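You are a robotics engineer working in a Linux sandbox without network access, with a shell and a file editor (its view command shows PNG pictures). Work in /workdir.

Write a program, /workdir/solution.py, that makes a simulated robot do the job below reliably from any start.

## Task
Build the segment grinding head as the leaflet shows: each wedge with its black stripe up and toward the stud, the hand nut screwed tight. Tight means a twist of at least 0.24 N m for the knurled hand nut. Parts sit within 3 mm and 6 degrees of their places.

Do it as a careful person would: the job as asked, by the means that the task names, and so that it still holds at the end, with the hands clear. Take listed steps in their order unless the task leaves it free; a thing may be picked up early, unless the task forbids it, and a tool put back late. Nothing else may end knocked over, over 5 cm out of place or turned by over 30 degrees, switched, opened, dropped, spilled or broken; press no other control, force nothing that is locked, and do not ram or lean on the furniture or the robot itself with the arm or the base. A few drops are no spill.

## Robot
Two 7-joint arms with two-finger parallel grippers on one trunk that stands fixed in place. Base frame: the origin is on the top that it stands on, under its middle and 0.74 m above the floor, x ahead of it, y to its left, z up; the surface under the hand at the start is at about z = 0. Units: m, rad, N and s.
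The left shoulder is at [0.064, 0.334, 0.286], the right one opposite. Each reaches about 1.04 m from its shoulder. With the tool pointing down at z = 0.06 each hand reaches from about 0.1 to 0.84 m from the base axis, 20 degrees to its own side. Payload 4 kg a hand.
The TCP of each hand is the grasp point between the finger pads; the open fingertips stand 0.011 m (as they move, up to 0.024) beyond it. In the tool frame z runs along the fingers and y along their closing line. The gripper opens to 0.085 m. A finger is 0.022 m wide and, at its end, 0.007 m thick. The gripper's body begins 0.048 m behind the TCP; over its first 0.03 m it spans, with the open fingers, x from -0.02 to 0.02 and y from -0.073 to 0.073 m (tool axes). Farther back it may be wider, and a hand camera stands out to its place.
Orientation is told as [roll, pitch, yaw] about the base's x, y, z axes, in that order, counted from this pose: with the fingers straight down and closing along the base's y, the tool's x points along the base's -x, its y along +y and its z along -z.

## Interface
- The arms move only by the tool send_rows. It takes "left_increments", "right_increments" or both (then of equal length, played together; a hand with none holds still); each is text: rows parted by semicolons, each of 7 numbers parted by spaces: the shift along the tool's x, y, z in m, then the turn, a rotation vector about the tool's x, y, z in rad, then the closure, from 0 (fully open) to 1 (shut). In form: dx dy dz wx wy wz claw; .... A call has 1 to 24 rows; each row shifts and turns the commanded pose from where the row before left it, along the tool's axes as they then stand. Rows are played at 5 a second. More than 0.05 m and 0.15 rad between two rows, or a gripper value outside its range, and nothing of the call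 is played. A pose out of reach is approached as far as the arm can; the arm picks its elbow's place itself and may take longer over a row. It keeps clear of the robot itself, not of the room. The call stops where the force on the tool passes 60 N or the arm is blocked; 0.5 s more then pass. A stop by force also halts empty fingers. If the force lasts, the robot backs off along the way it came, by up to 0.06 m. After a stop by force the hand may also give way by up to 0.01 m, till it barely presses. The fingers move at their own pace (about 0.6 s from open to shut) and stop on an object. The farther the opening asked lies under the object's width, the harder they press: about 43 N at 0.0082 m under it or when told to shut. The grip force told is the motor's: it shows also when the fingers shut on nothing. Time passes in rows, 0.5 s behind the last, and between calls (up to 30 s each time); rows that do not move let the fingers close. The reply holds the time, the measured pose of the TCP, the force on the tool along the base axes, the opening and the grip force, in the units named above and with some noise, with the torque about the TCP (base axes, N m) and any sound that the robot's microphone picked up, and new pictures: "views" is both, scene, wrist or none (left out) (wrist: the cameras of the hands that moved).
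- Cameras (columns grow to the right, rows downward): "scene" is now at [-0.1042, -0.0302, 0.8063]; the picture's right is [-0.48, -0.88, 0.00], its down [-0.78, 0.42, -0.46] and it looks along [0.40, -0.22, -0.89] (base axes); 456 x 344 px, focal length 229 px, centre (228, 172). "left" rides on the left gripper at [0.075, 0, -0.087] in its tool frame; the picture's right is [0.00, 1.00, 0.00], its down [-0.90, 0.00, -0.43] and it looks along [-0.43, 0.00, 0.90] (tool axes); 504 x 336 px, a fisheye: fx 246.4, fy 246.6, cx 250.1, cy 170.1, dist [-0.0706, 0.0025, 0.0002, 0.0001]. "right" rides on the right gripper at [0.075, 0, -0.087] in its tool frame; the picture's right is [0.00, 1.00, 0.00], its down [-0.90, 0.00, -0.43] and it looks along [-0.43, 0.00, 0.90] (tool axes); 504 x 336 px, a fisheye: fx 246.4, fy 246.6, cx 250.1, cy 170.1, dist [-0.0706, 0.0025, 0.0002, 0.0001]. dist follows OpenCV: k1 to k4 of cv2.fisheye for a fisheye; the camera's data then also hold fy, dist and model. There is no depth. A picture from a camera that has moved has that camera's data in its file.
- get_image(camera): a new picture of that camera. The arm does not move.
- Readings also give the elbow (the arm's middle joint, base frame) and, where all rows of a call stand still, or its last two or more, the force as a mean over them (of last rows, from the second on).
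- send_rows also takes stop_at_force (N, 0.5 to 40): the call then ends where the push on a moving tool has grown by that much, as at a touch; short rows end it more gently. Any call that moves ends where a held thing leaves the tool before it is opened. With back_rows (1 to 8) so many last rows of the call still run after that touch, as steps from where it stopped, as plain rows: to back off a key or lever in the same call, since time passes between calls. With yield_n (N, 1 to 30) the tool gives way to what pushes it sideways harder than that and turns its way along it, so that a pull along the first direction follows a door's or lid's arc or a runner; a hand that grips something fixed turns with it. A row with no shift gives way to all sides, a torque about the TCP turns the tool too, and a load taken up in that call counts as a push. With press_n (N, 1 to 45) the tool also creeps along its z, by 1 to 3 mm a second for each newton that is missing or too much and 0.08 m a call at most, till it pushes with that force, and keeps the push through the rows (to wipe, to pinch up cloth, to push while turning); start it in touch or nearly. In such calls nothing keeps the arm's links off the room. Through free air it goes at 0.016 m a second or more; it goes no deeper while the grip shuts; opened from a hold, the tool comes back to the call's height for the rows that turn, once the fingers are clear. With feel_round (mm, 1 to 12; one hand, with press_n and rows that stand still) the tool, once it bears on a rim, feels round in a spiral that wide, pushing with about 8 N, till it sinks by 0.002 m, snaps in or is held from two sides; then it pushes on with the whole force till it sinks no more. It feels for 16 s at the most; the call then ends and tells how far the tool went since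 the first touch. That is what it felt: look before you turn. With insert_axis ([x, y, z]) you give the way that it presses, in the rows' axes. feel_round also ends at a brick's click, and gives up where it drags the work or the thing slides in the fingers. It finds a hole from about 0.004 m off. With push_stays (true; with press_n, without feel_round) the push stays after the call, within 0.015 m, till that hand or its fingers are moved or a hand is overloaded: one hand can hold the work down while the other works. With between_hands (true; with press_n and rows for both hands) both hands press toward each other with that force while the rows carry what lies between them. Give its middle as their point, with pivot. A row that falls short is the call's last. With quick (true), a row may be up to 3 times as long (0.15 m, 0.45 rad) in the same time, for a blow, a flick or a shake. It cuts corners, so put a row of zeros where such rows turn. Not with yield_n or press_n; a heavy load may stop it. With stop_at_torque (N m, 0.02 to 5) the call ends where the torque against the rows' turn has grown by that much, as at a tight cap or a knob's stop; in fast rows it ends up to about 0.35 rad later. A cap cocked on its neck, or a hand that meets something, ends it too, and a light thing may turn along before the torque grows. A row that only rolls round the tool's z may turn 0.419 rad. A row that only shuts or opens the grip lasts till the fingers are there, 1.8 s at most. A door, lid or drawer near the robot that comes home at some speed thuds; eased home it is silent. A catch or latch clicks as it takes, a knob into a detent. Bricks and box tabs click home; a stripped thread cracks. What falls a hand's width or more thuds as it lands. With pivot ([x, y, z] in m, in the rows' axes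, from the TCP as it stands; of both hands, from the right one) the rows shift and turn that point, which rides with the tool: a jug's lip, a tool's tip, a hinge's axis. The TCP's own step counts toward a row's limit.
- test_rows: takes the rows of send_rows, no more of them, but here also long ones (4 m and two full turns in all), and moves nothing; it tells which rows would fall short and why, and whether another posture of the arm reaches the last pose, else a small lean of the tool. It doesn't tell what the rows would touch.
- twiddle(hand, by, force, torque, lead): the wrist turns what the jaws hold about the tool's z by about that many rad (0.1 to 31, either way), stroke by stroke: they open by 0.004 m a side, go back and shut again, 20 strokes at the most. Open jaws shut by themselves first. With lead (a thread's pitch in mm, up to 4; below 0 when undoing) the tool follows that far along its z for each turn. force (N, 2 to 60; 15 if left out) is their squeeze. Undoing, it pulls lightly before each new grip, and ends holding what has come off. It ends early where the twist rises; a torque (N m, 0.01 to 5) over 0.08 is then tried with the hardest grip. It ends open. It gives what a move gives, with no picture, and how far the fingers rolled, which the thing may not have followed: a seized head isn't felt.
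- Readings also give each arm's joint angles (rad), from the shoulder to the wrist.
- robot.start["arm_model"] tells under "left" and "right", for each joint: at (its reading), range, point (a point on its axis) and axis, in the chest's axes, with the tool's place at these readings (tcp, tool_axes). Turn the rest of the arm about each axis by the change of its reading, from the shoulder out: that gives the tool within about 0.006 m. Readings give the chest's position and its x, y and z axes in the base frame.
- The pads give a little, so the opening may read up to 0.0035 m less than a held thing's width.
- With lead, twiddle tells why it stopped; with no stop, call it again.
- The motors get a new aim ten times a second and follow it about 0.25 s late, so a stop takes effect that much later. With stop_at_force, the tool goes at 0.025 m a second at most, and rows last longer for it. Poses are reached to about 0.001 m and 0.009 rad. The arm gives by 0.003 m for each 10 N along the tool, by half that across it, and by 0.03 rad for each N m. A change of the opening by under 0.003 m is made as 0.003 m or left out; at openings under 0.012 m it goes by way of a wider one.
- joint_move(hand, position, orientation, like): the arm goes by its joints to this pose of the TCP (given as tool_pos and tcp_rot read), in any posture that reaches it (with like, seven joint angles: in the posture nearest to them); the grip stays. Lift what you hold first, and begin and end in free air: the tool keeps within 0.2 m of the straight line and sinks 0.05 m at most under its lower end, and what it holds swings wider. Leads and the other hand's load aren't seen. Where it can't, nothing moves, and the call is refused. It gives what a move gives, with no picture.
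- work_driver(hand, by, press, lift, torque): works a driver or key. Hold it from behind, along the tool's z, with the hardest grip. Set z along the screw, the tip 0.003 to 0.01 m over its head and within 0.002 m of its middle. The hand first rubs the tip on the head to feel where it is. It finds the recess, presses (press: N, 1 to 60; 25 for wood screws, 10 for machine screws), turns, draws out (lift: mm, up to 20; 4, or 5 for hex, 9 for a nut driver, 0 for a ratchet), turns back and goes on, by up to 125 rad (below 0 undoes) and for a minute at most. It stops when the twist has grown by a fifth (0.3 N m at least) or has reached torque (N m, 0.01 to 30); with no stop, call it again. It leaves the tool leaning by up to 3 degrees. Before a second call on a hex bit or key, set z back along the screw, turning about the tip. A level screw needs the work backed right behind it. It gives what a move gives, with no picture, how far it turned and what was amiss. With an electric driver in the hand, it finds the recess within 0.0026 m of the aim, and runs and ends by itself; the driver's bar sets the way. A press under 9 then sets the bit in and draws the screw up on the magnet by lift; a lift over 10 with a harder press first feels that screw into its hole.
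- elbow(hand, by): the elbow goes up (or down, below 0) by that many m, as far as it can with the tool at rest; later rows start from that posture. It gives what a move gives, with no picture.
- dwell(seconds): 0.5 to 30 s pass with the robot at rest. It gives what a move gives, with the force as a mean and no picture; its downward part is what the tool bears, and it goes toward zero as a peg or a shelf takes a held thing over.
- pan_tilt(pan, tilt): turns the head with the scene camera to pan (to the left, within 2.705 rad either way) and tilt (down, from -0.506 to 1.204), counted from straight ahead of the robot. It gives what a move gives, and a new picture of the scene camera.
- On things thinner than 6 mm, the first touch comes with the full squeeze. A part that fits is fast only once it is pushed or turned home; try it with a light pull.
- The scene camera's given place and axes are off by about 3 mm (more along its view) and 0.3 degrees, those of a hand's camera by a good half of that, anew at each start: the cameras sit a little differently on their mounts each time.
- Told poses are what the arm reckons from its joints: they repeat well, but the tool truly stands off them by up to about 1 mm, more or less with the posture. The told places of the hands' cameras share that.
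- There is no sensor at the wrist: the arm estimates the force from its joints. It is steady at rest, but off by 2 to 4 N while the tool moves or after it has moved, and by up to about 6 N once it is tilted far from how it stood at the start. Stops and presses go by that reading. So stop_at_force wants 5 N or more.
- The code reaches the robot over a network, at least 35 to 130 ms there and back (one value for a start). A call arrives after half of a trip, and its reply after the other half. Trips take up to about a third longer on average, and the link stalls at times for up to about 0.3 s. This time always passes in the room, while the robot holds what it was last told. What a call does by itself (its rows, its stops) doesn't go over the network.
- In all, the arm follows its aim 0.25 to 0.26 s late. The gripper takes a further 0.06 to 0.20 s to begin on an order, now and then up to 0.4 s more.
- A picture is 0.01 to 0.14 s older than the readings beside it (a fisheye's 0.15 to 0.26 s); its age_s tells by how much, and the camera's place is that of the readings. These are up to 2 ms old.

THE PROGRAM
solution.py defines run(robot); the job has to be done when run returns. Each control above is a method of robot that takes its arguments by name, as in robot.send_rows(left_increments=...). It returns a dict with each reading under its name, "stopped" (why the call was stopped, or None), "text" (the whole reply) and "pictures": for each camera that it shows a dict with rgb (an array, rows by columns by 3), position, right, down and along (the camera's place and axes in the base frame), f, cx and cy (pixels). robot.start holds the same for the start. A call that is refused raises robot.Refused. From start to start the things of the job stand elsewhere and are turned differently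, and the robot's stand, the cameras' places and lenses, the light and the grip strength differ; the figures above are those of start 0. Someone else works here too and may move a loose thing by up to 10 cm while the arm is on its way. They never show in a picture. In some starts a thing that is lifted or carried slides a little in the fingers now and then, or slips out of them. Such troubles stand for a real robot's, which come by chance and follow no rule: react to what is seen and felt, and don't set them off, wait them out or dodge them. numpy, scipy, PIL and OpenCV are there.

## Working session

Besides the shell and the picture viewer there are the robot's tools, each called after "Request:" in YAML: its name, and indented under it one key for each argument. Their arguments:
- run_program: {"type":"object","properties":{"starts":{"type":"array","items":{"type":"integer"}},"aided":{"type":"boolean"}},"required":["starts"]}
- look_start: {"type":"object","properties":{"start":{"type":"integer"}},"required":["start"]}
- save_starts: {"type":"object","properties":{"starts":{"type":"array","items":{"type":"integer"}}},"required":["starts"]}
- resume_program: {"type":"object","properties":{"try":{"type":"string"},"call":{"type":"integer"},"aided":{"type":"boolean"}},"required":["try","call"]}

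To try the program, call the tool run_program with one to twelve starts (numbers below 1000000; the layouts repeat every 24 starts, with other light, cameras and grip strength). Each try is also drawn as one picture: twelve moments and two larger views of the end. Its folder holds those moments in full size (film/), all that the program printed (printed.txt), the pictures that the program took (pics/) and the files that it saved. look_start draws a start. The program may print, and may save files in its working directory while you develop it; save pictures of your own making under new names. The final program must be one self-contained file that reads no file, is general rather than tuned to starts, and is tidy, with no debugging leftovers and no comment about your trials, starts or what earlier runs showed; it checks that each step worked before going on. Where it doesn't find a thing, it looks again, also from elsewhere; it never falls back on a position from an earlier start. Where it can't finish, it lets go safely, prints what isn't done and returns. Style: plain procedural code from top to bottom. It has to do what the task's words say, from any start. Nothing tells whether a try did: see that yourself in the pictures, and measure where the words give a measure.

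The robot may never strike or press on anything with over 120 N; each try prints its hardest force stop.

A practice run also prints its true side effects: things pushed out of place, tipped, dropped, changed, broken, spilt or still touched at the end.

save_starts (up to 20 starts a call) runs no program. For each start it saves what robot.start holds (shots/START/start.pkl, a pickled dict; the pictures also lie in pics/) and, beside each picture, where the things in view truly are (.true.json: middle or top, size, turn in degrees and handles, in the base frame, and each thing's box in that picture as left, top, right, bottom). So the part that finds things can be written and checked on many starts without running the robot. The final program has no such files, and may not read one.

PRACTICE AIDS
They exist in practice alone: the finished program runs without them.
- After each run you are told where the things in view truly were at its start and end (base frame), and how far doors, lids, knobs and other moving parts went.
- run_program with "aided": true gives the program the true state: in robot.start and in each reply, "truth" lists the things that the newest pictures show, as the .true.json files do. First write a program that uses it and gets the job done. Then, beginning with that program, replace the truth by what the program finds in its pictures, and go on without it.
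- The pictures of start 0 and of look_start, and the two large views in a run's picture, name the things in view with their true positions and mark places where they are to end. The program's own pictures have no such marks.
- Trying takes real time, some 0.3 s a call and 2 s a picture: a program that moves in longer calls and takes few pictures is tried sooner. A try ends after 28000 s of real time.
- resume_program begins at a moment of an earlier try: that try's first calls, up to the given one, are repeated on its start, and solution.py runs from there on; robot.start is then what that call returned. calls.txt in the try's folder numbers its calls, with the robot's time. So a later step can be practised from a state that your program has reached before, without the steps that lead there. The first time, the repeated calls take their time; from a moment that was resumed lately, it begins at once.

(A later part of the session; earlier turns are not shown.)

```bash
cd /workdir && wc -l src/*.py && cat src/g_job.py | sed -n 1,420p
```

```text
   283 src/a_base.py
   304 src/b_move.py
   168 src/c_see.py
   317 src/d_shape.py
   422 src/e_find.py
   131 src/f_plan.py
   581 src/g_job.py
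  2206 total


# ---------------------------------------------------------------- where parts can go

ORDER = ("pin", "sleeve", "wedge", "disc", "segment", "nut")
ENTRIES = {"pin": HEAD_TOP, "sleeve": STUD_TOP, "wedge": HEAD_TOP, "disc": STUD_TOP, "segment": HEAD_TOP, "nut": STUD_TOP}
TWIST, KNURL_GRIP = 0.42, 0.0175


def places_of(kind):
    """Where the parts of a kind belong, in the bench frame."""
    if kind == "pin":
        return pose([[0, y, PIN_TOP - 0.0225] for y in (-HOLE_PITCH, HOLE_PITCH)])
    if kind == "wedge":
        return pose(R=POCKETS) @ pose([WEDGE_PITCH, 0, WEDGE_TOP - 0.02])
    if kind == "segment":
        return pose(R=POCKETS) @ pose([(SLOT_OUTER + SLOT_MIDDLE) / 2, 0, POCKET_FLOOR + 0.0425])
    height = {"sleeve": HEAD_TOP + 0.0065, "disc": WEDGE_TOP + 0.013, "nut": WEDGE_TOP + 0.036}[kind]
    return pose([[0, 0, height]], POCKETS[0])


def symmetries_of(kind):
    """The turns that leave a part as it was."""
    steps = {"wedge": 1, "segment": 2, "disc": 2}.get(kind, 24)
    flips = turn(0, np.array([0, np.pi] if kind in ("pin", "sleeve", "segment") else [0]))
    return pose(R=(turn(2, np.arange(steps) * 2 * np.pi / steps)[:, None] @ flips).reshape(-1, 3, 3))


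def pedestal_range(points):
    """How far points lie from the pedestal of each working hand."""
    return np.array([norm(points[..., :2] - ARMS[hand]["shoulder"][:2]) for hand in WORLD["hands"]])


def head_seats(kind):
    """The poses that a part may have in a free place of the head, and their costs. Cramped places come first."""
    taken = [part["place"] for part in parts_of(kind)]
    seats = np.concatenate([T @ symmetries_of(kind) for k, T in enumerate(WORLD["bench"] @ places_of(kind)) if k not in taken])
    room = np.minimum(pedestal_range(seats[:, :3, 3]).min(0), 0.3)
    return seats, 12 * (room - room.min())


def askew(kind, R):
    """How many quarter turns it takes to stand a part up that is turned like this."""
    ups = R[..., None, 2:3, :] @ symmetries_of(kind)[:, :3, :3]
    return (1 - ups[..., 0, 2] + np.abs(ups[..., 0, 1])).min(-1)


def table_seats(part):
    """Poses in which a part can be set down in a free spot, and their costs. Upright is best."""
    kind = part["kind"]
    points = carry(WORLD["bench"], grid(np.arange(-0.24, 0.13, 0.02), np.arange(-0.42, 0.43, 0.02), [0.01]))
    room = np.min([distance(solid, points) for solid in trunk_solids() + bench_solids() + part_solids([part])], 0)
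    room -= KINDS[kind]["size"].max() / 2
    cramped = 40 * np.clip(0.07 - room, 0, 1) + 8 * np.clip(np.abs(pedestal_range(points) - 0.42) - 0.08, 0, 1).min(0)
    cramped = np.where(room > 0.02, cramped + norm(points - WORLD["bench"][:3, 3]), np.inf)
    spots = []
    while len(spots) < 7 and np.isfinite(cramped.min()):
        spots.append((points[cramped.argmin()], cramped.min()))
        cramped[norm(points - spots[-1][0]) < 0.1] = np.inf
    rests = KINDS[kind]["rests"][:1 if kind == "disc" else None, None]
    R = turn(2, np.arange(8) * np.pi / 4)[:, None, None] @ rests @ symmetries_of(kind)[:, :3, :3]
    R = R.reshape(-1, 3, 3)[np.unique(R.reshape(-1, 9).round(3) + 0.0, axis=0, return_index=True)[1]]
    upon = pose(-lowest(kind, pose(R=R))[:, None] * UP, R)
    return (np.concatenate([shifted(upon, point * [1, 1, 0]) for point, _ in spots]),
            np.concatenate([6 * askew(kind, R) + cost for _, cost in spots]))


def coaxial(grasps):
    """Which grasps hold the nut so that a roll of the tool screws it on."""
    return (grasps[..., 2, 2] < -np.cos(0.06)) & (norm(carry(inverse(grasps), np.zeros((1, 3)))[..., 0, :2]) < 0.002)


def plan_for(part, to_head, hands=None):
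    """The cheapest way to take a part to the head, or to a free spot on the table."""
    seats, seat_costs = head_seats(part["kind"]) if to_head else table_seats(part)
    best = {"cost": np.inf}
    for hand in hands_for(part["pose"][:3, 3], hands):
        options = pick_options(hand, part)
        if to_head and part["kind"] in ("nut", "wedge"):
            fit = coaxial(options[0]) if part["kind"] == "nut" else options[1] > 0.02
            options = [column[fit] for column in options]
        grasps, widths, costs, postures = options
        for tried in [T for by, T in part["tried"] if by == hand]:
            costs = costs + 0.5 + 2 * (difference(part["pose"] @ grasps, tried)[1] < 0.7)
        cost, i, seat, _ = pairing(hand, part, grasps, widths, costs, seats, seat_costs)
        cost += 0.7 * (hand != LINK["busy"]) + 5 * (not to_head)
        if cost < best["cost"]:
            best = {"cost": cost, "hand": hand, "part": part, "to_head": to_head, "seat": seat,
                    "grasp": grasps[i], "wide": widths[i], "posture": postures[i]}
        if best["cost"] < 3:
            break
    return best


def leads_on(part, seat):
    """Whether a part could be taken from a seat on the table to the head, or at least be stood up further."""
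    kind, there = part["kind"], {**part, "pose": seat, "tried": []}
    if np.isfinite(plan_for(there, True)["cost"]):
        return True
    plan = plan_for(there, False)
    return np.isfinite(plan["cost"]) and askew(kind, plan["seat"][:3, :3]) < askew(kind, seat[:3, :3]) - 0.5


def pushers(part, way, on_top):
    """Tool poses for pushing a part that way with the shut fingers: low behind it, or just over its top."""
    kind, middle = part["kind"], part["pose"][:3, 3]
    leans = np.vstack([[0, 0, 0]] + [lean * turn(2, np.arange(8) * np.pi / 4)[:, 0] for lean in (0.25, 0.45, 0.7)])
    R = (spin(leans)[:, None] @ turn(2, np.arctan2(way[1], way[0]) + np.arange(8) * np.pi / 4) @ DOWN).reshape(-1, 3, 3)
    corners, tips = carry(part["pose"], KINDS[kind]["corners"]), grid([-0.011, 0.011], [-0.0075, 0.0075], [tip_length(0)])
    if on_top:
        tip = middle * [1, 1, 0] + (corners[:, 2].max() + 0.004) * UP
    else:
        tip = middle * [1, 1, 0] - way * (0.02 - ((corners - middle) @ way).min()) + (corners[:, 2].min() + 0.003) * UP
    tips = tips @ R.swapaxes(1, 2)
    weights = np.exp(-(tips[..., 2:] - tips[..., 2:].min(1, keepdims=True)) / 0.002) if on_top else np.ones((len(R), 4, 1))
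    return pose(tip - (weights * tips).sum(1) / weights.sum(1) * [1, 1, 0] - tips[..., 2:].min(1) * UP, R)


def plan_push(part):
    """The cheapest way to push a part that no grasp can reach to where one can. A flat one may also be dragged by its top."""
    kind, T, best = part["kind"], part["pose"], {"cost": np.inf}
    share, skin = np.linspace(0, 1, 6)[:, None], KINDS[kind]["skin"]
    things = trunk_solids() + bench_solids() + part_solids([part])
    touch = min(clearance(carry(T, skin), 0.0, things), 0) - 0.001
    flat = np.ptp(carry(T, skin)[:, 2]) < 0.027 and kind != "pin"
    before = {hand: len(pick_options(hand, part)[2]) for hand in WORLD["hands"]}
    for far, on_top, angle in grid([0.03, 0.055, 0.085, 0.12], range(1 + flat), np.arange(24) * np.pi / 12):
        way = turn(2, angle)[:, 0]
        least = 30 * far + (3 if on_top else 0 if kind in ROUND else 6 * np.arccos(np.abs(way @ T[:3, :3]).max()))
        if least + 2 > best["cost"] or clearance(carry(shifted(T, share * far * way), skin), 0.0, things).min() < touch:
            continue
        tools, push = pushers(part, way, on_top), (far + 0.008 * (not on_top)) * way
        for hand in WORLD["hands"]:
            solids = nearby(obstacles(hand, [part]), T[:3, 3], 0.7)
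            costs, postures = appraise(hand, tools, np.zeros(len(tools)), approach_way(tools), solids, solids_of(kind, T))
            costs += appraise(hand, shifted(tools, push), np.zeros(len(tools)), approach_way(tools), solids)[0] + least
            costs[hand_gap(shifted(tools[:, None], share * push), hand_balls(SLACK), solids).min(1) < 0.001] = np.inf
            if costs.min() < best["cost"]:
                afterwards = pick_options(hand, {**part, "pose": shifted(T, far * way)}, [part])[2]
                i, cost = costs.argmin(), costs.min() + 40 / (len(afterwards) + 1)
                if len(afterwards) > 3 + 1.5 * before[hand] and cost < best["cost"]:
                    best = {"cost": cost, "hand": hand, "part": part, "push": push, "on_top": on_top,
                            "grasp": inverse(T) @ tools[i], "wide": 0.0, "posture": postures[i]}
    return best


def shut_in(part):
    """Whether a part would be hard to reach once the others of its kind stand in the head."""
    kind = part["kind"]
    full = [solid for T in WORLD["bench"] @ places_of(kind) for solid in solids_of(kind, T)]
    return all(len(pick_options(hand, part, loose(kind), full)[2]) < 12 for hand in WORLD["hands"])


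def plans_for(parts):
    """Ways to get on with some parts, the most direct first: to the head or a better spot, by a push, by clearing the way."""
    for hands, goals in ((None, ((True, 3.2), (False, 9))), (HANDS, ((False, 9),))):
        best = {"cost": np.inf}
        for to_head, enough in goals:
            for part in parts:
                if best["cost"] > enough:
                    best = min(best, plan_for(part, to_head, hands), key=lambda plan: plan["cost"])
        yield best
    for part in parts:
        yield plan_push(part)
    others = [part for kind in ORDER for part in loose(kind) if part["cleared"] < 2 and not any(part is p for p in parts)]
    gaps = [min(difference(part["pose"], stuck["pose"])[0] for stuck in parts) for part in others]
    for k in np.argsort(gaps)[:(np.array(gaps) < 0.17).sum()]:
        if not others[k]["sure"]:
            examine(others[k])
        if others[k]["pose"] is not None:
            plan = plan_for(others[k], False)
            others[k]["cleared"] += np.isfinite(plan["cost"])
            yield plan


def choose(kind):
    """What to move next. Parts that lie on the head go first, and segments that a fuller head would shut in."""
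    def remote(part):
        return norm(part["pose"][:2, 3] - WORLD["bench"][:2, 3])

    parts = sorted(loose(kind), key=remote)
    urgent = [part for part in parts if remote(part) < HEAD_RADIUS or kind == "segment" and shut_in(part)]
    return next((plan for some in (urgent, parts) if some for plan in plans_for(some) if np.isfinite(plan["cost"])), None)


# ---------------------------------------------------------------- handling a part

def raise_part(hand):
    """Lifts the held part above everything; on the head, where it could be caught, only with a light pull."""
    arm = ARMS[hand]
    T = tool(hand) @ arm["grip"]
    guard = {"stop_at_force": 25} if norm(bench_point(T[:3, 3])) < HEAD_RADIUS else {}
    move(hand, shifted(arm["aim"], lift_for(arm["part"]["kind"], T)), **guard)


def close_in(hand, part, grasp, wide, posture):
    """Takes the fingers to a part, after a last look at it. Tells whether they got there."""
    T = part["pose"] @ grasp
    way = approach_way(T)
    ARMS[hand]["opening"] = wide + SLACK
    part["tried"].append((hand, T))
    if not travel(hand, shifted(T, way), posture):
        return False
    view = snap(hand)
    review(view)
    if part["pose"] is None or not confirm(part, view):
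        part.update(sure=False, tried=[])
        return False
    T = part["pose"] @ grasp
    move(hand, shifted(T, 0.8 * way))
    move(hand, T, stop_at_force=8)
    if 0.0008 < difference(tool(hand), T)[0] < 0.003 and LINK["now"]["stopped"] is None:
        steer(hand, T, stop_at_force=8)
    if difference(tool(hand), T)[0] < 0.0035:
        return True
    withdraw(hand)
    part["sure"] = False
    return False


def withdraw(hand):
    """Draws the empty hand back from among the things."""
    aim = ARMS[hand]["aim"]
    move(hand, shifted(aim, approach_way(aim) * max(1, (0.14 - aim[2, 3]) / 0.07)))


def shove(hand, part, push, on_top):
    """Pushes a part along with the shut fingers, gently."""
    if on_top:
        sink(hand, 0.015)
        move(hand, shifted(ARMS[hand]["aim"], -0.002 * UP))
    start = tool(hand)[:3, 3]
    move(hand, shifted(ARMS[hand]["aim"], push), stop_at_force=20 if on_top else 12)
    gone = norm(tool(hand)[:2, 3] - start[:2]) - 0.008 * (not on_top)
    part.update(pose=shifted(part["pose"], push * max(gone, 0) / norm(push)), sure=False)
    move(hand, shifted(ARMS[hand]["aim"], 0.005 * (UP if on_top else -push / norm(push))))
    withdraw(hand)


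def take(hand, part, grasp, wide):
    """Shuts the fingers on a part and lifts it, if they hold it."""
    set_opening(hand, 0)
    if abs(width(hand) - wide) < 0.0035:
        off = inverse(tool(hand)) @ part["pose"] @ grasp
        grip = pose(off[:3, 3] * [1, 0, 1], turn(1, np.arctan2(off[0, 2], off[2, 2]))) @ inverse(grasp)
        ARMS[hand].update(part=part, grip=grip, wide=wide)
        part.update(pose=None, tried=[])
        raise_part(hand)
    else:
        set_opening(hand, wide + SLACK)
        withdraw(hand)
        part["sure"] = False


def edge_merit(view, kind, edges, outline, poses):
    """For each pose, how well a part's edges lie on changes of colour, with its own colour ending at its outline (up to 1)."""
    pixels = project(view, carry(poses, edges[:, :3]))
    along = project(view, carry(poses, edges[:, :3] + 1e-4 * edges[:, 3:6])) - pixels
    normals = along[..., ::-1] * [1, -1] / (norm(along)[..., None] + 1e-12)
    normals *= np.sign((normals * (pixels - project(view, poses[:, None, :3, 3]))).sum(-1))[..., None]
    before, left, right, after = (sample(view["rgb"], pixels + k * normals) for k in (-2.4, -0.8, 0.8, 2.4))
    change = norm(right - left)
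    merit = np.clip(change / (np.maximum(norm(left - before), norm(after - right)) + 2) - 0.6, 0, 1) * change / (change + 12)
    if kind in COLOURFUL:
        inside, outside = (sample(view["colours"][KINDS[kind]["colour"]], pixels + k * normals) for k in (-2.4, 2.4))
        merit -= outline * (outside + (1 - inside) * (kind not in DARK_MARKS))
    clear = sample(view["clear"], pixels)
    return (clear * merit).sum(-1) / (clear.sum(-1) + 0.1 * len(edges))


def check_grip(hand, view):
    """Finds anew how the held part sits in the fingers. Tells whether it has slid.

    A part slides mostly along its weight and turns about the pads. Edges along the closing line show that best,
    so they count most. A pin has none that can be relied on.
    """
    arm, held = ARMS[hand], view["tool"]
    kind, T = arm["part"]["kind"], held @ arm["grip"]
    if kind == "pin":
        return False
    off_fingers = view["clear"]
    if kind != "disc":
        view = {**view, "clear": np.ones_like(off_fingers)}
    pad = held @ pose([0, 0, tip_length(arm["wide"]) - 0.006], turn(1, np.arctan2(-held[2, 0], -held[2, 2])))
    hanging = inverse(pad) @ T
    edges = shown_edges(view, KINDS[kind]["edges"], T, own_solids(kind, T))
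    across = np.abs(edges[:, 3:6] @ arm["grip"][1, :3]) > 0.6
    sides = edges[~across & (sample(off_fingers, project(view, carry(T, edges[:, :3]))) > 0.5)]
    edges = np.vstack([edges[across][::across.sum() // 40 + 1], sides[::len(sides) // 20 + 1]])
    outline = np.prod(facing(view, edges, T), 0) < 0

    def merit_of(slides):
        poses = pad @ pose(slides[:, :3], turn(1, slides[:, 3])) @ hanging
        coloured = colour_share(view, kind, poses)[1] if kind in COLOURFUL else 1
        odd = norm((slides - [0, 0, 0.001, 0]) / [0.003, 1, 0.006, 0.06])
        return edge_merit(view, kind, edges, outline, poses) * coloured - 0.03 * odd * (1 + odd / 2), poses

    fine = grid(*[[-1, -0.5, 0, 0.5, 1]] * 3)[:, [0, 0, 1, 2]] * [0.0005, 0, 0.0005, 0.008]
    slides = grid([-0.001, 0, 0.001], [0], np.arange(-0.005, 0.0121, 0.0007), np.arange(-12, 13) * 0.012)
    merit = merit_of(slides)[0]
    slides = np.vstack([grid([-0.001, 0, 0.001], [0], [0], [0]), slides[np.argsort(-merit)[:12]]])
    merit, poses = merit_of(np.concatenate([slide + fine for slide in slides]))
    off, turned = difference(poses[merit.argmax()], T)
    slid = merit.max() > 1.15 * merit[:3 * len(fine)].max() + 0.03 and (off > 0.0022 or turned > 0.035)
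    if slid:
        arm["grip"] = inverse(held) @ poses[merit.argmax()]
    return slid


def seat_for(hand, seats, seat_costs):
    """The best seat for the held part and the posture above it."""
    arm = ARMS[hand]
    return pairing(hand, arm["part"], inverse(arm["grip"])[None], np.array([arm["wide"]]), np.zeros(1), seats, seat_costs)[2:]


def bring(hand, seats, seat_costs):
    """Carries the held part to above the best of the seats. Gives that seat, or None."""
    arm = ARMS[hand]
    part = arm["part"]
    for _ in range(4):
        seat, posture = seat_for(hand, seats, seat_costs)
        if seat is None:
            return None
        arrived = travel(hand, shifted(seat @ inverse(arm["grip"]), lift_for(part["kind"], seat)), posture)
        view = snap(hand)
        if arm["part"] is None:
            return None
        if not check_grip(hand, view) and arrived:
            return seat
        if not arrived:
            off, turned = difference(seats, seat)
            seat_costs = seat_costs + 2 * ((off < 0.01) & (turned < 0.6))
    return None


def let_go(hand):
    """Opens the fingers and draws the hand back. The part is taken to stay where it is."""
    arm = ARMS[hand]
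    part, arm["part"] = arm["part"], None
    part.update(pose=tool(hand) @ arm["grip"], examined=False)
    set_opening(hand, max(arm["wide"] + SLACK, width(hand)))
    withdraw(hand)


def sink(hand, depth):
    """Lowers the held part by at most that much, till it bears on something."""
    aim = ARMS[hand]["aim"]
    depths = np.unique(np.minimum(np.r_[0.0015, 0.003, 0.0045, np.arange(0.008, depth + 0.004, 0.004)], depth))
    follow(hand, shifted(aim, -depths[:, None] * UP), stop_at_force=7)


def height_over(hand, seat):
    return (tool(hand) @ ARMS[hand]["grip"])[2, 3] - seat[2, 3]


def set_down(hand):
    """Stands the held part on a new, free spot of the table, if possible so that it can be taken further from there."""
    arm = ARMS[hand]
    part = arm["part"]
    seats, costs = table_seats(part)
    costs += norm(seats[:, :2, 3] - tool(hand)[:2, 3]) < 0.1
    for _ in range(10):
        seat = seat_for(hand, seats, costs)[0]
        if seat is None or leads_on(part, seat):
            break
        off, turned = difference(seats[:, None], seat @ symmetries_of(part["kind"]))
        there, alike = off[:, 0] < 0.05, turned.min(1) < 0.3
        costs += 0.3 * there + 0.3 * alike + 3 * (there & alike)
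    seat = bring(hand, seats, costs)
    if seat is None:
        return
    for height in (0.04, 0.015):
        move(hand, shifted(seat @ inverse(arm["grip"]), height * UP))
    view = snap(hand)
    if arm["part"] is not None and check_grip(hand, view):
        move(hand, shifted(seat @ inverse(arm["grip"]), 0.015 * UP), stop_at_force=8)
    if arm["part"] is not None:
        sink(hand, 0.019)
    if arm["part"] is not None:
        level = abs(height_over(hand, seat)) < 0.003
        let_go(hand)
        part.update(pose=rested(part["kind"], part["pose"])[0], sure=level)


def head_frame(hand, view):
    """The bench frame as it appears from where the hand now stands."""
    arm, bench = ARMS[hand], WORLD["bench"]
    solids = part_solids() + head_solids()[2:] + solids_of(arm["part"]["kind"], view["tool"] @ arm["grip"])
    T, met = fit_shape([view], HEAD_EDGES, bench, near(bench, [5e-4, 5e-4, 1.5e-4, 0.001, 0.001, 0.002]), [3, 2, 1.5, 1.5], solids)
    return T if met > 0.35 and difference(T, bench)[0] < 0.003 else bench


def feel_in(hand, width_mm):
    """Feels round for the opening under the held part, and pushes the part in."""
    rest(hand, 2, press_n=10, feel_round=width_mm, insert_axis=(-ARMS[hand]["aim"][2, :3]).tolist())


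def insert(hand, seat):
    """Lowers the held part into its seat on the head. Tells whether it got there; the fingers stay shut."""
    arm = ARMS[hand]
    kind, local = arm["part"]["kind"], inverse(WORLD["bench"]) @ seat
    entry = ENTRIES[kind] - lowest(kind, seat)
    hover = entry + (0.024 if kind == "segment" else 0.009)
    enough = {"nut": entry - 0.0005, "sleeve": 0.012, "wedge": 0.0028}.get(kind, 0.0075)
    shifts = {"wedge": pose([[-0.0012, 0, 0], [-0.0022, 0, 0]]), "disc": pose(R=turn(2, np.array([0.05, -0.05, 0.1, -0.1])))}
    bias = pose([-0.0005 * (kind == "wedge"), 0, 0])
    for attempt in range(3):
        move(hand, shifted(seat @ bias @ inverse(arm["grip"]), hover * UP))
        view = snap(hand)
        if arm["part"] is None:
            return False
        check_grip(hand, view)
        seat = head_frame(hand, view) @ local
        for height in (0.0055, 0.0035, 0.0015):
            if LINK["now"]["stopped"] is None:
                steer(hand, shifted(seat @ bias @ inverse(arm["grip"]), (entry + height) * UP), stop_at_force=7)
        if arm["part"] is not None:
            sink(hand, height_over(hand, seat) + 0.004)
        if arm["part"] is not None and height_over(hand, seat) > entry - 0.008 and (attempt or kind == "nut"):
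            feel_in(hand, 3 + attempt // 2 * 2)
```

Request:
run_program:
  starts: [159,160,161,162,163,164,165,166,167,168,169,170]
  aided: false

```text
start 159: the program ran to its end; ended at 981 s after 565 calls; force stops 0; side effects: none; picture: runs/034_start159/film.png
truly, at the start (base frame, m): grinding segment middle [0.263, 0.244, 0.043], turned -104.0 degrees; brass wedge middle [0.103, -0.225, 0.02], turned -47.0 degrees; grinding segment middle [0.122, 0.043, 0.043], turned -86.0 degrees; brass wedge middle [0.422, 0.233, 0.02], turned -15.0 degrees; grinding segment middle [0.155, 0.176, 0.043], turned -15.0 degrees; brass wedge middle [0.307, -0.264, 0.02], turned -155.0 degrees; grinding segment middle [0.1, 0.101, 0.043], turned 180.0 degrees; brass wedge middle [0.089, 0.243, 0.02], turned 24.0 degrees; grinding segment middle [0.422, 0.134, 0.043], turned -163.0 degrees; brass wedge middle [0.179, 0.242, 0.02], turned -177.0 degrees; grinding segment middle [0.134, 0.426, 0.043], turned 91.0 degrees; brass wedge middle [0.338, 0.25, 0.02], turned 116.0 degrees; drive pin middle [0.125, -0.126, 0.029], turned -179.0 degrees; drive pin middle [0.185, -0.125, 0.029], turned -179.0 degrees; nylon sleeve middle [0.18, -0.211, 0.007], turned 68.0 degrees; clamp disc middle [0.375, 0.477, 0.013], turned -82.0 degrees
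truly, at the end (base frame, m): grinding segment middle [0.232, 0.161, 0.078], turned 150.0 degrees; grinding segment middle [0.358, 0.089, 0.078], turned -30.0 degrees; grinding segment middle [0.233, 0.089, 0.078], turned 30.0 degrees; grinding segment middle [0.358, 0.161, 0.078], turned -150.0 degrees; grinding segment middle [0.296, 0.196, 0.078], turned -90.0 degrees; grinding segment middle [0.295, 0.053, 0.078], turned -90.0 degrees; drive pin middle [0.295, 0.157, 0.063], turned -164.0 degrees; clamp disc middle [0.296, 0.125, 0.083], turned -90.0 degrees; knurled hand nut middle [0.295, 0.125, 0.106], turned -70.0 degrees
The grinding head is built and the nut is tight.

start 160: the program ran to its end; ended at 1061 s after 690 calls; force stops 0; side effects: none; picture: runs/034_start160/film.png
truly, at the start (base frame, m): grinding segment middle [0.22, -0.364, 0.043], turned -166.0 degrees; brass wedge middle [0.199, -0.442, 0.02], turned 115.0 degrees; grinding segment middle [0.202, -0.495, 0.043], turned 98.0 degrees; brass wedge middle [0.273, -0.813, 0.02], turned -116.0 degrees; grinding segment middle [0.388, -0.346, 0.043], turned 98.0 degrees; brass wedge middle [0.338, -0.591, 0.02], turned 6.0 degrees; grinding segment middle [0.287, -0.167, 0.043], turned 9.0 degrees; brass wedge middle [0.163, -0.543, 0.02], turned 65.0 degrees; grinding segment middle [0.098, -0.41, 0.043], turned -61.0 degrees; brass wedge middle [0.455, -0.402, 0.008], turned -81.0 degrees; grinding segment middle [0.482, -0.373, 0.043], turned 14.0 degrees; brass wedge middle [0.404, -0.814, 0.02], turned 44.0 degrees; drive pin middle [0.274, -0.717, 0.029], turned -178.0 degrees; drive pin middle [0.334, -0.715, 0.029], turned -178.0 degrees; nylon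 sleeve middle [0.461, -0.529, 0.007], turned 79.0 degrees; clamp disc middle [0.399, -0.159, 0.013], turned 177.0 degrees
truly, at the end (base frame, m): grinding segment middle [0.344, -0.404, 0.078], turned -90.0 degrees; brass wedge middle [0.345, -0.529, 0.05], turned -91.0 degrees; grinding segment middle [0.283, -0.511, 0.078], turned 30.0 degrees; brass wedge middle [0.298, -0.502, 0.05], turned -150.0 degrees; grinding segment middle [0.282, -0.44, 0.078], turned -30.0 degrees; brass wedge middle [0.392, -0.449, 0.05], turned 30.0 degrees; grinding segment middle [0.407, -0.439, 0.078], turned 31.0 degrees; brass wedge middle [0.298, -0.448, 0.05], turned 150.0 degrees; grinding segment middle [0.344, -0.547, 0.078], turned -91.0 degrees; brass wedge middle [0.392, -0.503, 0.05], turned -30.0 degrees; grinding segment middle [0.407, -0.512, 0.078], turned -30.0 degrees; brass wedge middle [0.345, -0.421, 0.05], turned 90.0 degrees; drive pin middle [0.345, -0.444, 0.063], turned -149.0 degrees; drive pin middle [0.345, -0.508, 0.063], turned -178.0 degrees; nylon sleeve middle [0.345, -0.476, 0.063], turned 79.0 degrees; clamp disc middle [0.344, -0.476, 0.083], turned 90.0 degrees
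The grinding head is built and the nut is tight.

start 161: the program ran to its end; ended at 1401 s after 818 calls; force stops 0; side effects: none; picture: runs/034_start161/film.png
truly, at the start (base frame, m): grinding segment middle [0.092, 0.137, 0.009], turned 154.0 degrees; brass wedge middle [0.059, 0.063, 0.008], turned 5.0 degrees; grinding segment middle [0.117, 0.457, 0.043], turned -52.0 degrees; brass wedge middle [0.1, 0.257, 0.02], turned -23.0 degrees; grinding segment middle [0.372, 0.076, 0.043], turned 60.0 degrees; brass wedge middle [0.211, -0.242, 0.02], turned 154.0 degrees; grinding segment middle [0.15, 0.337, 0.043], turned -157.0 degrees; brass wedge middle [0.298, 0.275, 0.02], turned 113.0 degrees; grinding segment middle [0.24, 0.306, 0.043], turned 98.0 degrees; brass wedge middle [0.299, -0.142, 0.02], turned -67.0 degrees; grinding segment middle [0.267, 0.494, 0.043], turned 111.0 degrees; brass wedge middle [0.23, -0.113, 0.02], turned 96.0 degrees; drive pin middle [0.176, -0.059, 0.029], turned -180.0 degrees; drive pin middle [0.236, -0.058, 0.029], turned -180.0 degrees; nylon sleeve middle [0.352, -0.145, 0.007], turned 86.0 degrees; clamp disc middle [0.423, 0.543, 0.013], turned 49.0 degrees
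truly, at the end (base frame, m): grinding segment middle [0.307, 0.139, 0.078], turned 150.0 degrees; grinding segment middle [0.307, 0.21, 0.078], turned -150.0 degrees; grinding segment middle [0.183, 0.21, 0.078], turned -30.0 degrees; grinding segment middle [0.183, 0.139, 0.078], turned -151.0 degrees; grinding segment middle [0.245, 0.247, 0.078], turned 90.0 degrees; grinding segment middle [0.245, 0.102, 0.078], turned 90.0 degrees; drive pin middle [0.245, 0.206, 0.063], turned -134.0 degrees; clamp disc middle [0.245, 0.174, 0.083], turned -90.0 degrees; knurled hand nut middle [0.245, 0.175, 0.106], turned 57.0 degrees; knurled arbor nut middle [0.165, 0.68, 0.022], turned 180.0 degrees
The grinding head is built and the nut is tight.

start 162: the program ran to its end; ended at 959 s after 609 calls; force stops 0; side effects: none; picture: runs/034_start162/film.png
truly, at the start (base frame, m): grinding segment middle [0.485, -0.167, 0.043], turned -71.0 degrees; brass wedge middle [0.472, -0.384, 0.02], turned -140.0 degrees; grinding segment middle [0.175, -0.261, 0.043], turned 135.0 degrees; brass wedge middle [0.142, -0.627, 0.02], turned 170.0 degrees; grinding segment middle [0.193, -0.433, 0.043], turned -3.0 degrees; brass wedge middle [0.164, -0.763, 0.02], turned 174.0 degrees; grinding segment middle [0.386, -0.294, 0.043], turned 93.0 degrees; brass wedge middle [0.278, -0.861, 0.02], turned -31.0 degrees; grinding segment middle [0.305, -0.304, 0.043], turned -84.0 degrees; brass wedge middle [0.493, -0.312, 0.02], turned -169.0 degrees; grinding segment middle [0.416, -0.09, 0.043], turned -161.0 degrees; brass wedge middle [0.214, -0.507, 0.015], turned -86.0 degrees; drive pin middle [0.205, -0.664, 0.029], turned -170.0 degrees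; drive pin middle [0.264, -0.654, 0.029], turned -170.0 degrees; nylon sleeve middle [0.364, -0.669, 0.015], turned 161.0 degrees; clamp disc middle [0.199, -0.028, 0.013], turned 169.0 degrees
truly, at the end (base frame, m): grinding segment middle [0.407, -0.389, 0.078], turned -150.0 degrees; brass wedge middle [0.298, -0.452, 0.05], turned -149.0 degrees; grinding segment middle [0.345, -0.497, 0.078], turned 90.0 degrees; brass wedge middle [0.346, -0.479, 0.05], turned -90.0 degrees; grinding segment middle [0.346, -0.353, 0.078], turned 90.0 degrees; grinding segment middle [0.283, -0.462, 0.078], turned 30.0 degrees; brass wedge middle [0.392, -0.398, 0.05], turned 30.0 degrees; grinding segment middle [0.283, -0.389, 0.078], turned -30.0 degrees; brass wedge middle [0.298, -0.398, 0.05], turned 150.0 degrees; grinding segment middle [0.407, -0.46, 0.078], turned 150.0 degrees; brass wedge middle [0.392, -0.451, 0.05], turned -30.0 degrees; drive pin middle [0.345, -0.457, 0.063], turned -126.0 degrees; drive pin middle [0.346, -0.393, 0.063], turned -172.0 degrees; nylon sleeve middle [0.345, -0.425, 0.063], turned 131.0 degrees; clamp disc middle [0.344, -0.425, 0.083], turned 90.0 degrees; knurled hand nut middle [0.345, -0.425, 0.106], turned 79.0 degrees
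The grinding head is built and the nut is tight.

start 163: the program ran to its end; ended at 1009 s after 687 calls; force stops 0; side effects: none; picture: runs/034_start163/film.png
truly, at the start (base frame, m): grinding segment middle [0.084, -0.227, 0.043], turned -156.0 degrees; brass wedge middle [0.176, -0.321, 0.02], turned 48.0 degrees; grinding segment middle [0.209, -0.395, 0.043], turned -144.0 degrees; brass wedge middle [0.466, -0.417, 0.02], turned 149.0 degrees; grinding segment middle [0.556, -0.228, 0.043], turned -34.0 degrees; brass wedge middle [0.462, -0.689, 0.02], turned -54.0 degrees; grinding segment middle [0.4, -0.128, 0.043], turned 152.0 degrees; brass wedge middle [0.314, -0.725, 0.02], turned 98.0 degrees; grinding segment middle [0.479, -0.329, 0.043], turned -162.0 degrees; brass wedge middle [0.173, -0.652, 0.02], turned 30.0 degrees; grinding segment middle [0.394, -0.293, 0.043], turned 179.0 degrees; brass wedge middle [0.176, -0.706, 0.02], turned 26.0 degrees; drive pin middle [0.298, -0.632, 0.029], turned -178.0 degrees; drive pin middle [0.358, -0.629, 0.029], turned -178.0 degrees; nylon sleeve middle [0.255, -0.752, 0.007], turned 164.0 degrees; clamp disc middle [0.203, -0.041, 0.013], turned -86.0 degrees
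truly, at the end (base frame, m): grinding segment middle [0.407, -0.461, 0.078], turned 151.0 degrees; brass wedge middle [0.392, -0.399, 0.05], turned 30.0 degrees; grinding segment middle [0.283, -0.39, 0.078], turned 150.0 degrees; brass wedge middle [0.345, -0.48, 0.05], turned -90.0 degrees; grinding segment middle [0.345, -0.497, 0.078], turned -90.0 degrees; brass wedge middle [0.298, -0.453, 0.05], turned -150.0 degrees; grinding segment middle [0.408, -0.39, 0.078], turned 30.0 degrees; grinding segment middle [0.345, -0.353, 0.078], turned -90.0 degrees; brass wedge middle [0.298, -0.398, 0.05], turned 150.0 degrees; grinding segment middle [0.282, -0.462, 0.078], turned -150.0 degrees; brass wedge middle [0.391, -0.452, 0.05], turned -30.0 degrees; drive pin middle [0.345, -0.458, 0.063], turned -148.0 degrees; drive pin middle [0.346, -0.394, 0.063], turned -148.0 degrees; clamp disc middle [0.345, -0.425, 0.083], turned -93.0 degrees; knurled hand nut middle [0.345, -0.425, 0.106], turned 129.0 degrees
The grinding head is built and the nut is tight.

start 164: the program ran to its end; ended at 925 s after 584 calls; force stops 0; side effects: none; picture: runs/034_start164/film.png
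truly, at the start (base frame, m): grinding segment middle [0.094, -0.615, 0.043], turned 63.0 degrees; brass wedge middle [0.153, -0.708, 0.02], turned 102.0 degrees; grinding segment middle [0.317, -0.328, 0.043], turned 179.0 degrees; brass wedge middle [0.413, -0.823, 0.02], turned 60.0 degrees; grinding segment middle [0.109, -0.432, 0.043], turned 157.0 degrees; brass wedge middle [0.243, -0.788, 0.02], turned 143.0 degrees; grinding segment middle [0.438, -0.157, 0.043], turned -119.0 degrees; brass wedge middle [0.319, -0.829, 0.02], turned 89.0 degrees; grinding segment middle [0.197, -0.338, 0.009], turned 140.0 degrees; brass wedge middle [0.444, -0.369, 0.02], turned -128.0 degrees; grinding segment middle [0.143, -0.359, 0.043], turned 85.0 degrees; brass wedge middle [0.167, -0.398, 0.02], turned 92.0 degrees; drive pin middle [0.251, -0.699, 0.029], turned -167.0 degrees; drive pin middle [0.309, -0.686, 0.029], turned -167.0 degrees; nylon sleeve middle [0.407, -0.469, 0.007], turned -147.0 degrees; clamp disc middle [0.212, -0.1, 0.013], turned -68.0 degrees
truly, at the end (base frame, m): grinding segment middle [0.233, -0.511, 0.078], turned 30.0 degrees; grinding segment middle [0.295, -0.403, 0.078], turned 90.0 degrees; grinding segment middle [0.232, -0.439, 0.078], turned 149.0 degrees; grinding segment middle [0.358, -0.439, 0.078], turned -150.0 degrees; brass wedge middle [0.248, -0.448, 0.05], turned 150.0 degrees; grinding segment middle [0.295, -0.547, 0.078], turned -90.0 degrees; grinding segment middle [0.357, -0.512, 0.078], turned -29.0 degrees; brass wedge middle [0.342, -0.503, 0.05], turned -30.0 degrees; drive pin middle [0.295, -0.507, 0.063], turned -136.0 degrees; drive pin middle [0.295, -0.443, 0.063], turned -136.0 degrees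; clamp disc middle [0.295, -0.476, 0.083], turned 90.0 degrees; knurled hand nut middle [0.295, -0.475, 0.106], turned -16.0 degrees
The grinding head is built and the nut is tight.

start 165: the program ran to its end; ended at 1020 s after 612 calls; force stops 0; side effects: none; picture: runs/034_start165/film.png
truly, at the start (base frame, m): grinding segment middle [0.029, 0.158, 0.043], turned -133.0 degrees; brass wedge middle [0.124, 0.283, 0.02], turned 75.0 degrees; grinding segment middle [0.371, 0.251, 0.043], turned 176.0 degrees; brass wedge middle [0.216, 0.303, 0.02], turned 17.0 degrees; grinding segment middle [0.051, 0.225, 0.043], turned 90.0 degrees; brass wedge middle [0.137, 0.148, 0.02], turned -60.0 degrees; grinding segment middle [0.378, 0.136, 0.043], turned 120.0 degrees; brass wedge middle [0.356, 0.066, 0.02], turned 45.0 degrees; grinding segment middle [0.045, 0.497, 0.043], turned -85.0 degrees; brass wedge middle [0.277, -0.196, 0.02], turned 174.0 degrees; grinding segment middle [0.366, 0.334, 0.043], turned 75.0 degrees; brass wedge middle [0.252, -0.113, 0.02], turned -138.0 degrees; drive pin middle [0.19, -0.056, 0.029], turned 180.0 degrees; drive pin middle [0.25, -0.056, 0.029], turned 180.0 degrees; nylon sleeve middle [0.173, 0.057, 0.007], turned -174.0 degrees; clamp disc middle [0.199, 0.582, 0.013], turned -95.0 degrees
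truly, at the end (base frame, m): grinding segment middle [0.245, 0.247, 0.078], turned -90.0 degrees; grinding segment middle [0.183, 0.211, 0.078], turned 150.0 degrees; grinding segment middle [0.307, 0.139, 0.078], turned 150.0 degrees; grinding segment middle [0.183, 0.139, 0.078], turned 31.0 degrees; grinding segment middle [0.245, 0.103, 0.078], turned 90.0 degrees; grinding segment middle [0.307, 0.211, 0.078], turned 31.0 degrees; drive pin middle [0.245, 0.207, 0.063], turned -150.0 degrees; clamp disc middle [0.245, 0.174, 0.083], turned 89.0 degrees; knurled hand nut middle [0.245, 0.175, 0.106], turned -48.0 degrees
The grinding head is built and the nut is tight.

start 166: the program ran to its end; ended at 834 s after 538 calls; force stops 0; side effects: none; picture: runs/034_start166/film.png
truly, at the start (base frame, m): grinding segment middle [0.539, -0.175, 0.043], turned 81.0 degrees; brass wedge middle [0.263, -0.311, 0.02], turned 28.0 degrees; grinding segment middle [0.428, -0.124, 0.043], turned -53.0 degrees; brass wedge middle [0.202, -0.502, 0.02], turned 59.0 degrees; grinding segment middle [0.209, -0.33, 0.043], turned -129.0 degrees; brass wedge middle [0.125, -0.386, 0.02], turned 52.0 degrees; grinding segment middle [0.462, -0.386, 0.043], turned -32.0 degrees; brass wedge middle [0.518, -0.721, 0.02], turned 87.0 degrees; grinding segment middle [0.137, -0.237, 0.043], turned -108.0 degrees; brass wedge middle [0.198, -0.417, 0.02], turned 144.0 degrees; grinding segment middle [0.459, -0.316, 0.043], turned -105.0 degrees; brass wedge middle [0.37, -0.308, 0.02], turned -3.0 degrees; drive pin middle [0.26, -0.679, 0.029], turned 176.0 degrees; drive pin middle [0.32, -0.683, 0.029], turned 176.0 degrees; nylon sleeve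 middle [0.302, -0.532, 0.007], turned -146.0 degrees; clamp disc middle [0.218, -0.049, 0.013], turned 139.0 degrees
truly, at the end (base frame, m): grinding segment middle [0.407, -0.461, 0.078], turned -30.0 degrees; brass wedge middle [0.345, -0.371, 0.05], turned 90.0 degrees; grinding segment middle [0.345, -0.498, 0.078], turned -90.0 degrees; brass wedge middle [0.298, -0.452, 0.05], turned -150.0 degrees; grinding segment middle [0.345, -0.353, 0.078], turned -89.0 degrees; brass wedge middle [0.391, -0.452, 0.05], turned -30.0 degrees; grinding segment middle [0.283, -0.389, 0.078], turned -30.0 degrees; brass wedge middle [0.392, -0.399, 0.05], turned 30.0 degrees; grinding segment middle [0.407, -0.389, 0.078], turned -150.0 degrees; brass wedge middle [0.298, -0.398, 0.05], turned 150.0 degrees; grinding segment middle [0.283, -0.46, 0.078], turned -150.0 degrees; brass wedge middle [0.345, -0.479, 0.05], turned -90.0 degrees; drive pin middle [0.345, -0.458, 0.063], turned -139.0 degrees; drive pin middle [0.345, -0.394, 0.063], turned -169.0 degrees; clamp disc middle [0.346, -0.425, 0.083], turned 90.0 degrees; knurled hand nut middle [0.345, -0.425, 0.106], turned 141.0 degrees
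The grinding head is built and the nut is tight.

start 167: the program ran to its end; ended at 830 s after 507 calls; force stops 0; side effects: none; picture: runs/034_start167/film.png
truly, at the start (base frame, m): grinding segment middle [0.177, -0.213, 0.043], turned 33.0 degrees; brass wedge middle [0.202, -0.529, 0.02], turned -83.0 degrees; grinding segment middle [0.439, -0.116, 0.043], turned -77.0 degrees; brass wedge middle [0.342, -0.304, 0.02], turned 107.0 degrees; grinding segment middle [0.489, -0.326, 0.009], turned 139.0 degrees; brass wedge middle [0.485, -0.728, 0.02], turned 22.0 degrees; grinding segment middle [0.16, -0.343, 0.043], turned 114.0 degrees; brass wedge middle [0.49, -0.445, 0.02], turned 37.0 degrees; grinding segment middle [0.198, -0.406, 0.043], turned 106.0 degrees; brass wedge middle [0.177, -0.803, 0.02], turned 94.0 degrees; grinding segment middle [0.473, -0.384, 0.043], turned -29.0 degrees; brass wedge middle [0.309, -0.542, 0.02], turned 63.0 degrees; drive pin middle [0.275, -0.652, 0.029], turned -180.0 degrees; drive pin middle [0.335, -0.652, 0.029], turned -180.0 degrees; nylon sleeve middle [0.215, -0.594, 0.007], turned -33.0 degrees; clamp disc middle [0.249, -0.074, 0.013], turned 173.0 degrees
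truly, at the end (base frame, m): grinding segment middle [0.407, -0.461, 0.078], turned -30.0 degrees; brass wedge middle [0.391, -0.452, 0.05], turned -30.0 degrees; grinding segment middle [0.407, -0.389, 0.078], turned -149.0 degrees; brass wedge middle [0.345, -0.371, 0.05], turned 90.0 degrees; grinding segment middle [0.344, -0.497, 0.078], turned 90.0 degrees; brass wedge middle [0.391, -0.398, 0.05], turned 30.0 degrees; grinding segment middle [0.345, -0.353, 0.078], turned 90.0 degrees; brass wedge middle [0.298, -0.398, 0.05], turned 150.0 degrees; grinding segment middle [0.283, -0.462, 0.078], turned 30.0 degrees; grinding segment middle [0.283, -0.389, 0.078], turned -30.0 degrees; brass wedge middle [0.298, -0.452, 0.05], turned -150.0 degrees; drive pin middle [0.345, -0.458, 0.063], turned -150.0 degrees; drive pin middle [0.345, -0.393, 0.063], turned -150.0 degrees; clamp disc middle [0.345, -0.425, 0.083], turned 90.0 degrees; knurled hand nut middle [0.345, -0.425, 0.106], turned 71.0 degrees
The grinding head is built and the nut is tight.

start 168: the program ran to its end; ended at 815 s after 499 calls; force stops 0; side effects: none; picture: runs/034_start168/film.png
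truly, at the start (base frame, m): grinding segment middle [0.011, -0.172, 0.043], turned 40.0 degrees; brass wedge middle [0.252, -0.769, 0.02], turned -113.0 degrees; grinding segment middle [0.534, -0.137, 0.043], turned 90.0 degrees; brass wedge middle [0.154, -0.606, 0.02], turned 155.0 degrees; grinding segment middle [0.151, -0.376, 0.043], turned 122.0 degrees; brass wedge middle [0.152, -0.471, 0.02], turned 179.0 degrees; grinding segment middle [0.117, -0.267, 0.043], turned 5.0 degrees; brass wedge middle [0.174, -0.522, 0.02], turned 8.0 degrees; grinding segment middle [0.414, -0.451, 0.043], turned 137.0 degrees; brass wedge middle [0.354, -0.482, 0.02], turned 165.0 degrees; grinding segment middle [0.259, -0.255, 0.043], turned -73.0 degrees; brass wedge middle [0.241, -0.48, 0.02], turned 64.0 degrees; drive pin middle [0.242, -0.604, 0.029], turned 177.0 degrees; drive pin middle [0.302, -0.607, 0.029], turned 177.0 degrees; nylon sleeve middle [0.372, -0.701, 0.007], turned 148.0 degrees; clamp disc middle [0.443, 0.004, 0.013], turned -32.0 degrees
truly, at the end (base frame, m): grinding segment middle [0.357, -0.338, 0.078], turned 30.0 degrees; brass wedge middle [0.341, -0.348, 0.05], turned 30.0 degrees; grinding segment middle [0.295, -0.447, 0.078], turned 90.0 degrees; brass wedge middle [0.341, -0.402, 0.05], turned -30.0 degrees; grinding segment middle [0.232, -0.339, 0.078], turned 150.0 degrees; brass wedge middle [0.248, -0.402, 0.05], turned -150.0 degrees; grinding segment middle [0.357, -0.411, 0.078], turned -31.0 degrees; brass wedge middle [0.295, -0.321, 0.05], turned 90.0 degrees; grinding segment middle [0.295, -0.303, 0.078], turned 90.0 degrees; brass wedge middle [0.295, -0.429, 0.05], turned -90.0 degrees; grinding segment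 middle [0.233, -0.411, 0.078], turned -150.0 degrees; brass wedge middle [0.248, -0.348, 0.05], turned 150.0 degrees; drive pin middle [0.295, -0.344, 0.063], turned -123.0 degrees; drive pin middle [0.294, -0.408, 0.063], turned -139.0 degrees; nylon sleeve middle [0.295, -0.374, 0.063], turned -110.0 degrees; clamp disc middle [0.294, -0.376, 0.083], turned -89.0 degrees
The grinding head is built and the nut is tight.

start 169: the program ran to its end; ended at 779 s after 525 calls; force stops 0; side effects: none; picture: runs/034_start169/film.png
truly, at the start (base frame, m): grinding segment middle [0.152, -0.31, 0.043], turned -150.0 degrees; brass wedge middle [0.21, -0.4, 0.02], turned 161.0 degrees; grinding segment middle [0.471, -0.473, 0.043], turned -103.0 degrees; brass wedge middle [0.367, -0.739, 0.02], turned 1.0 degrees; grinding segment middle [0.226, -0.317, 0.043], turned -73.0 degrees; brass wedge middle [0.159, -0.601, 0.02], turned -120.0 degrees; grinding segment middle [0.486, -0.432, 0.043], turned 89.0 degrees; brass wedge middle [0.498, -0.592, 0.02], turned -148.0 degrees; grinding segment middle [0.439, -0.312, 0.043], turned 75.0 degrees; brass wedge middle [0.325, -0.751, 0.02], turned -73.0 degrees; grinding segment middle [0.297, -0.299, 0.043], turned 55.0 degrees; brass wedge middle [0.178, -0.509, 0.02], turned -34.0 degrees; drive pin middle [0.275, -0.652, 0.029], turned 180.0 degrees; drive pin middle [0.335, -0.652, 0.029], turned 180.0 degrees; nylon sleeve middle [0.431, -0.52, 0.011], turned 150.0 degrees; clamp disc middle [0.223, -0.078, 0.013], turned 75.0 degrees
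truly, at the end (base frame, m): grinding segment middle [0.407, -0.462, 0.078], turned 150.0 degrees; brass wedge middle [0.298, -0.399, 0.05], turned 150.0 degrees; grinding segment middle [0.282, -0.389, 0.078], turned -30.0 degrees; brass wedge middle [0.392, -0.399, 0.05], turned 30.0 degrees; grinding segment middle [0.345, -0.497, 0.078], turned -90.0 degrees; brass wedge middle [0.345, -0.479, 0.05], turned -90.0 degrees; grinding segment middle [0.345, -0.353, 0.078], turned 90.0 degrees; brass wedge middle [0.298, -0.452, 0.05], turned -150.0 degrees; grinding segment middle [0.407, -0.39, 0.078], turned 29.0 degrees; brass wedge middle [0.391, -0.453, 0.05], turned -30.0 degrees; grinding segment middle [0.283, -0.461, 0.078], turned 30.0 degrees; brass wedge middle [0.344, -0.371, 0.05], turned 90.0 degrees; drive pin middle [0.344, -0.457, 0.063], turned -151.0 degrees; drive pin middle [0.345, -0.394, 0.063], turned -152.0 degrees; nylon sleeve middle [0.345, -0.425, 0.063], turned 151.0 degrees; clamp disc middle [0.345, -0.426, 0.083], turned 90.0 degrees
The grinding head is built and the nut is tight.

start 170: the program ran to its end; ended at 976 s after 567 calls; force stops 0; side effects: none; picture: runs/034_start170/film.png
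truly, at the start (base frame, m): grinding segment middle [0.044, 0.13, 0.043], turned 128.0 degrees; brass wedge middle [0.437, -0.109, 0.02], turned 21.0 degrees; grinding segment middle [0.05, 0.466, 0.043], turned -19.0 degrees; brass wedge middle [0.264, -0.139, 0.02], turned -85.0 degrees; grinding segment middle [0.076, 0.185, 0.043], turned -71.0 degrees; brass wedge middle [0.271, 0.067, 0.02], turned 122.0 degrees; grinding segment middle [0.248, 0.294, 0.043], turned 76.0 degrees; brass wedge middle [0.363, -0.149, 0.02], turned 141.0 degrees; grinding segment middle [0.125, 0.278, 0.043], turned -172.0 degrees; brass wedge middle [0.1, 0.015, 0.02], turned 168.0 degrees; grinding segment middle [0.377, 0.237, 0.043], turned 3.0 degrees; brass wedge middle [0.125, -0.135, 0.02], turned 37.0 degrees; drive pin middle [0.175, -0.052, 0.029], turned -180.0 degrees; drive pin middle [0.235, -0.052, 0.029], turned -180.0 degrees; nylon sleeve middle [0.136, 0.104, 0.007], turned 92.0 degrees; clamp disc middle [0.347, 0.52, 0.013], turned 14.0 degrees
truly, at the end (base frame, m): grinding segment middle [0.245, 0.103, 0.078], turned 90.0 degrees; grinding segment middle [0.308, 0.139, 0.078], turned 150.0 degrees; grinding segment middle [0.307, 0.211, 0.078], turned 29.0 degrees; grinding segment middle [0.245, 0.247, 0.078], turned 90.0 degrees; grinding segment middle [0.183, 0.212, 0.078], turned 150.0 degrees; grinding segment middle [0.183, 0.139, 0.078], turned 30.0 degrees; drive pin middle [0.245, 0.206, 0.063], turned -150.0 degrees; clamp disc middle [0.246, 0.175, 0.083], turned -90.0 degrees; knurled hand nut middle [0.245, 0.175, 0.106], turned -58.0 degrees
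The grinding head is built and the nut is tight.
```

```bash
cd /workdir && cat verify.py && python verify.py 034 && ls runs/034_start161 && tail -5 runs/034_start161/calls.txt | cut -c1-400
```

```text
"contact sheet: the head before the disc goes on, and at the end, from the run's own pictures"
import sys,glob,json,cv2,numpy as np
def load(f):
    j=json.load(open(f)); j=j.get('camera',j) if isinstance(j.get('camera'),dict) else j
    return j,cv2.imread(f[:-5]+'.png')
def proj(j,P):
    R=np.array([j['right'],j['down'],j['along']]); l=(P-np.array(j['position']))@R.T
    r=np.hypot(l[...,0],l[...,1])+1e-12; a=np.arctan2(r,l[...,2]); o=a*np.polyval([*j['dist'][::-1],1],a*a)
    return np.stack([j['cx']+j['f']*l[...,0]*o/r-.6,j['cy']+j['fy']*l[...,1]*o/r-.6],-1)
def top(j,im,c,z,half=.1,n=300):
    x=np.linspace(half,-half,n); P=np.stack([*np.meshgrid(x+c[0],x+c[1],indexing='ij'),np.full((n,n),z)],-1)
    return cv2.remap(im,proj(j,P).astype(np.float32),None,cv2.INTER_CUBIC)
def sight(j): 
    a=np.arctan2(.43,.9)-.22; return np.cos(a)*np.array(j['along'])-np.sin(a)*np.array(j['down'])
tiles=[]
for d in sorted(sum([glob.glob(f'/workdir/runs/{a}*/') for a in sys.argv[1:]],[])):
    pics=[load(f) for f in sorted(glob.glob(d+'pics/*.json'),key=lambda f:int(f.split('/')[-1].split('_')[0])) if 'scene' not in f and 'true' not in f]
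    j=pics[-1][0]; s=sight(j); p=np.array(j['position']); c=p+s*(.07-p[2])/s[2]
    def aimed(j):
        s=sight(j); return np.linalg.norm(np.cross(c-np.array(j['position']),s))<.03
    before=[]
    for j,im in pics:
        if aimed(j):
            t=top(j,im,c,.075,.04,40).astype(float)
            if ((t[...,0]>1.35*t[...,2]).mean()<.15) and ((t[...,2]>1.25*t[...,1])).mean()<.05: before.append((j,im))
    row=[top(*b,c,.07,.085,200) for b in (before*2)[-2:]]+[top(*pics[-1],c,.09,.125,200)]
    row=np.hstack(row); row=np.clip(row*(110/row.mean()),0,255).astype(np.uint8)
    cv2.putText(row,d.split('start')[-1][:-1],(3,14),0,.5,(0,255,255),1); tiles.append(row)
while len(tiles)%2: tiles.append(tiles[0]*0)
cv2.imwrite('/workdir/view/a.png',np.vstack([np.hstack(tiles[i:i+2]) for i in range(0,len(tiles),2)]))
calls.txt
film
film.png
pics
printed.txt
solution.py
812 1392.9 s send_rows
813 1393.0 s get_image
814 1393.2 s test_rows
815 1399.3 s send_rows
816 1400.8 s send_rows
```

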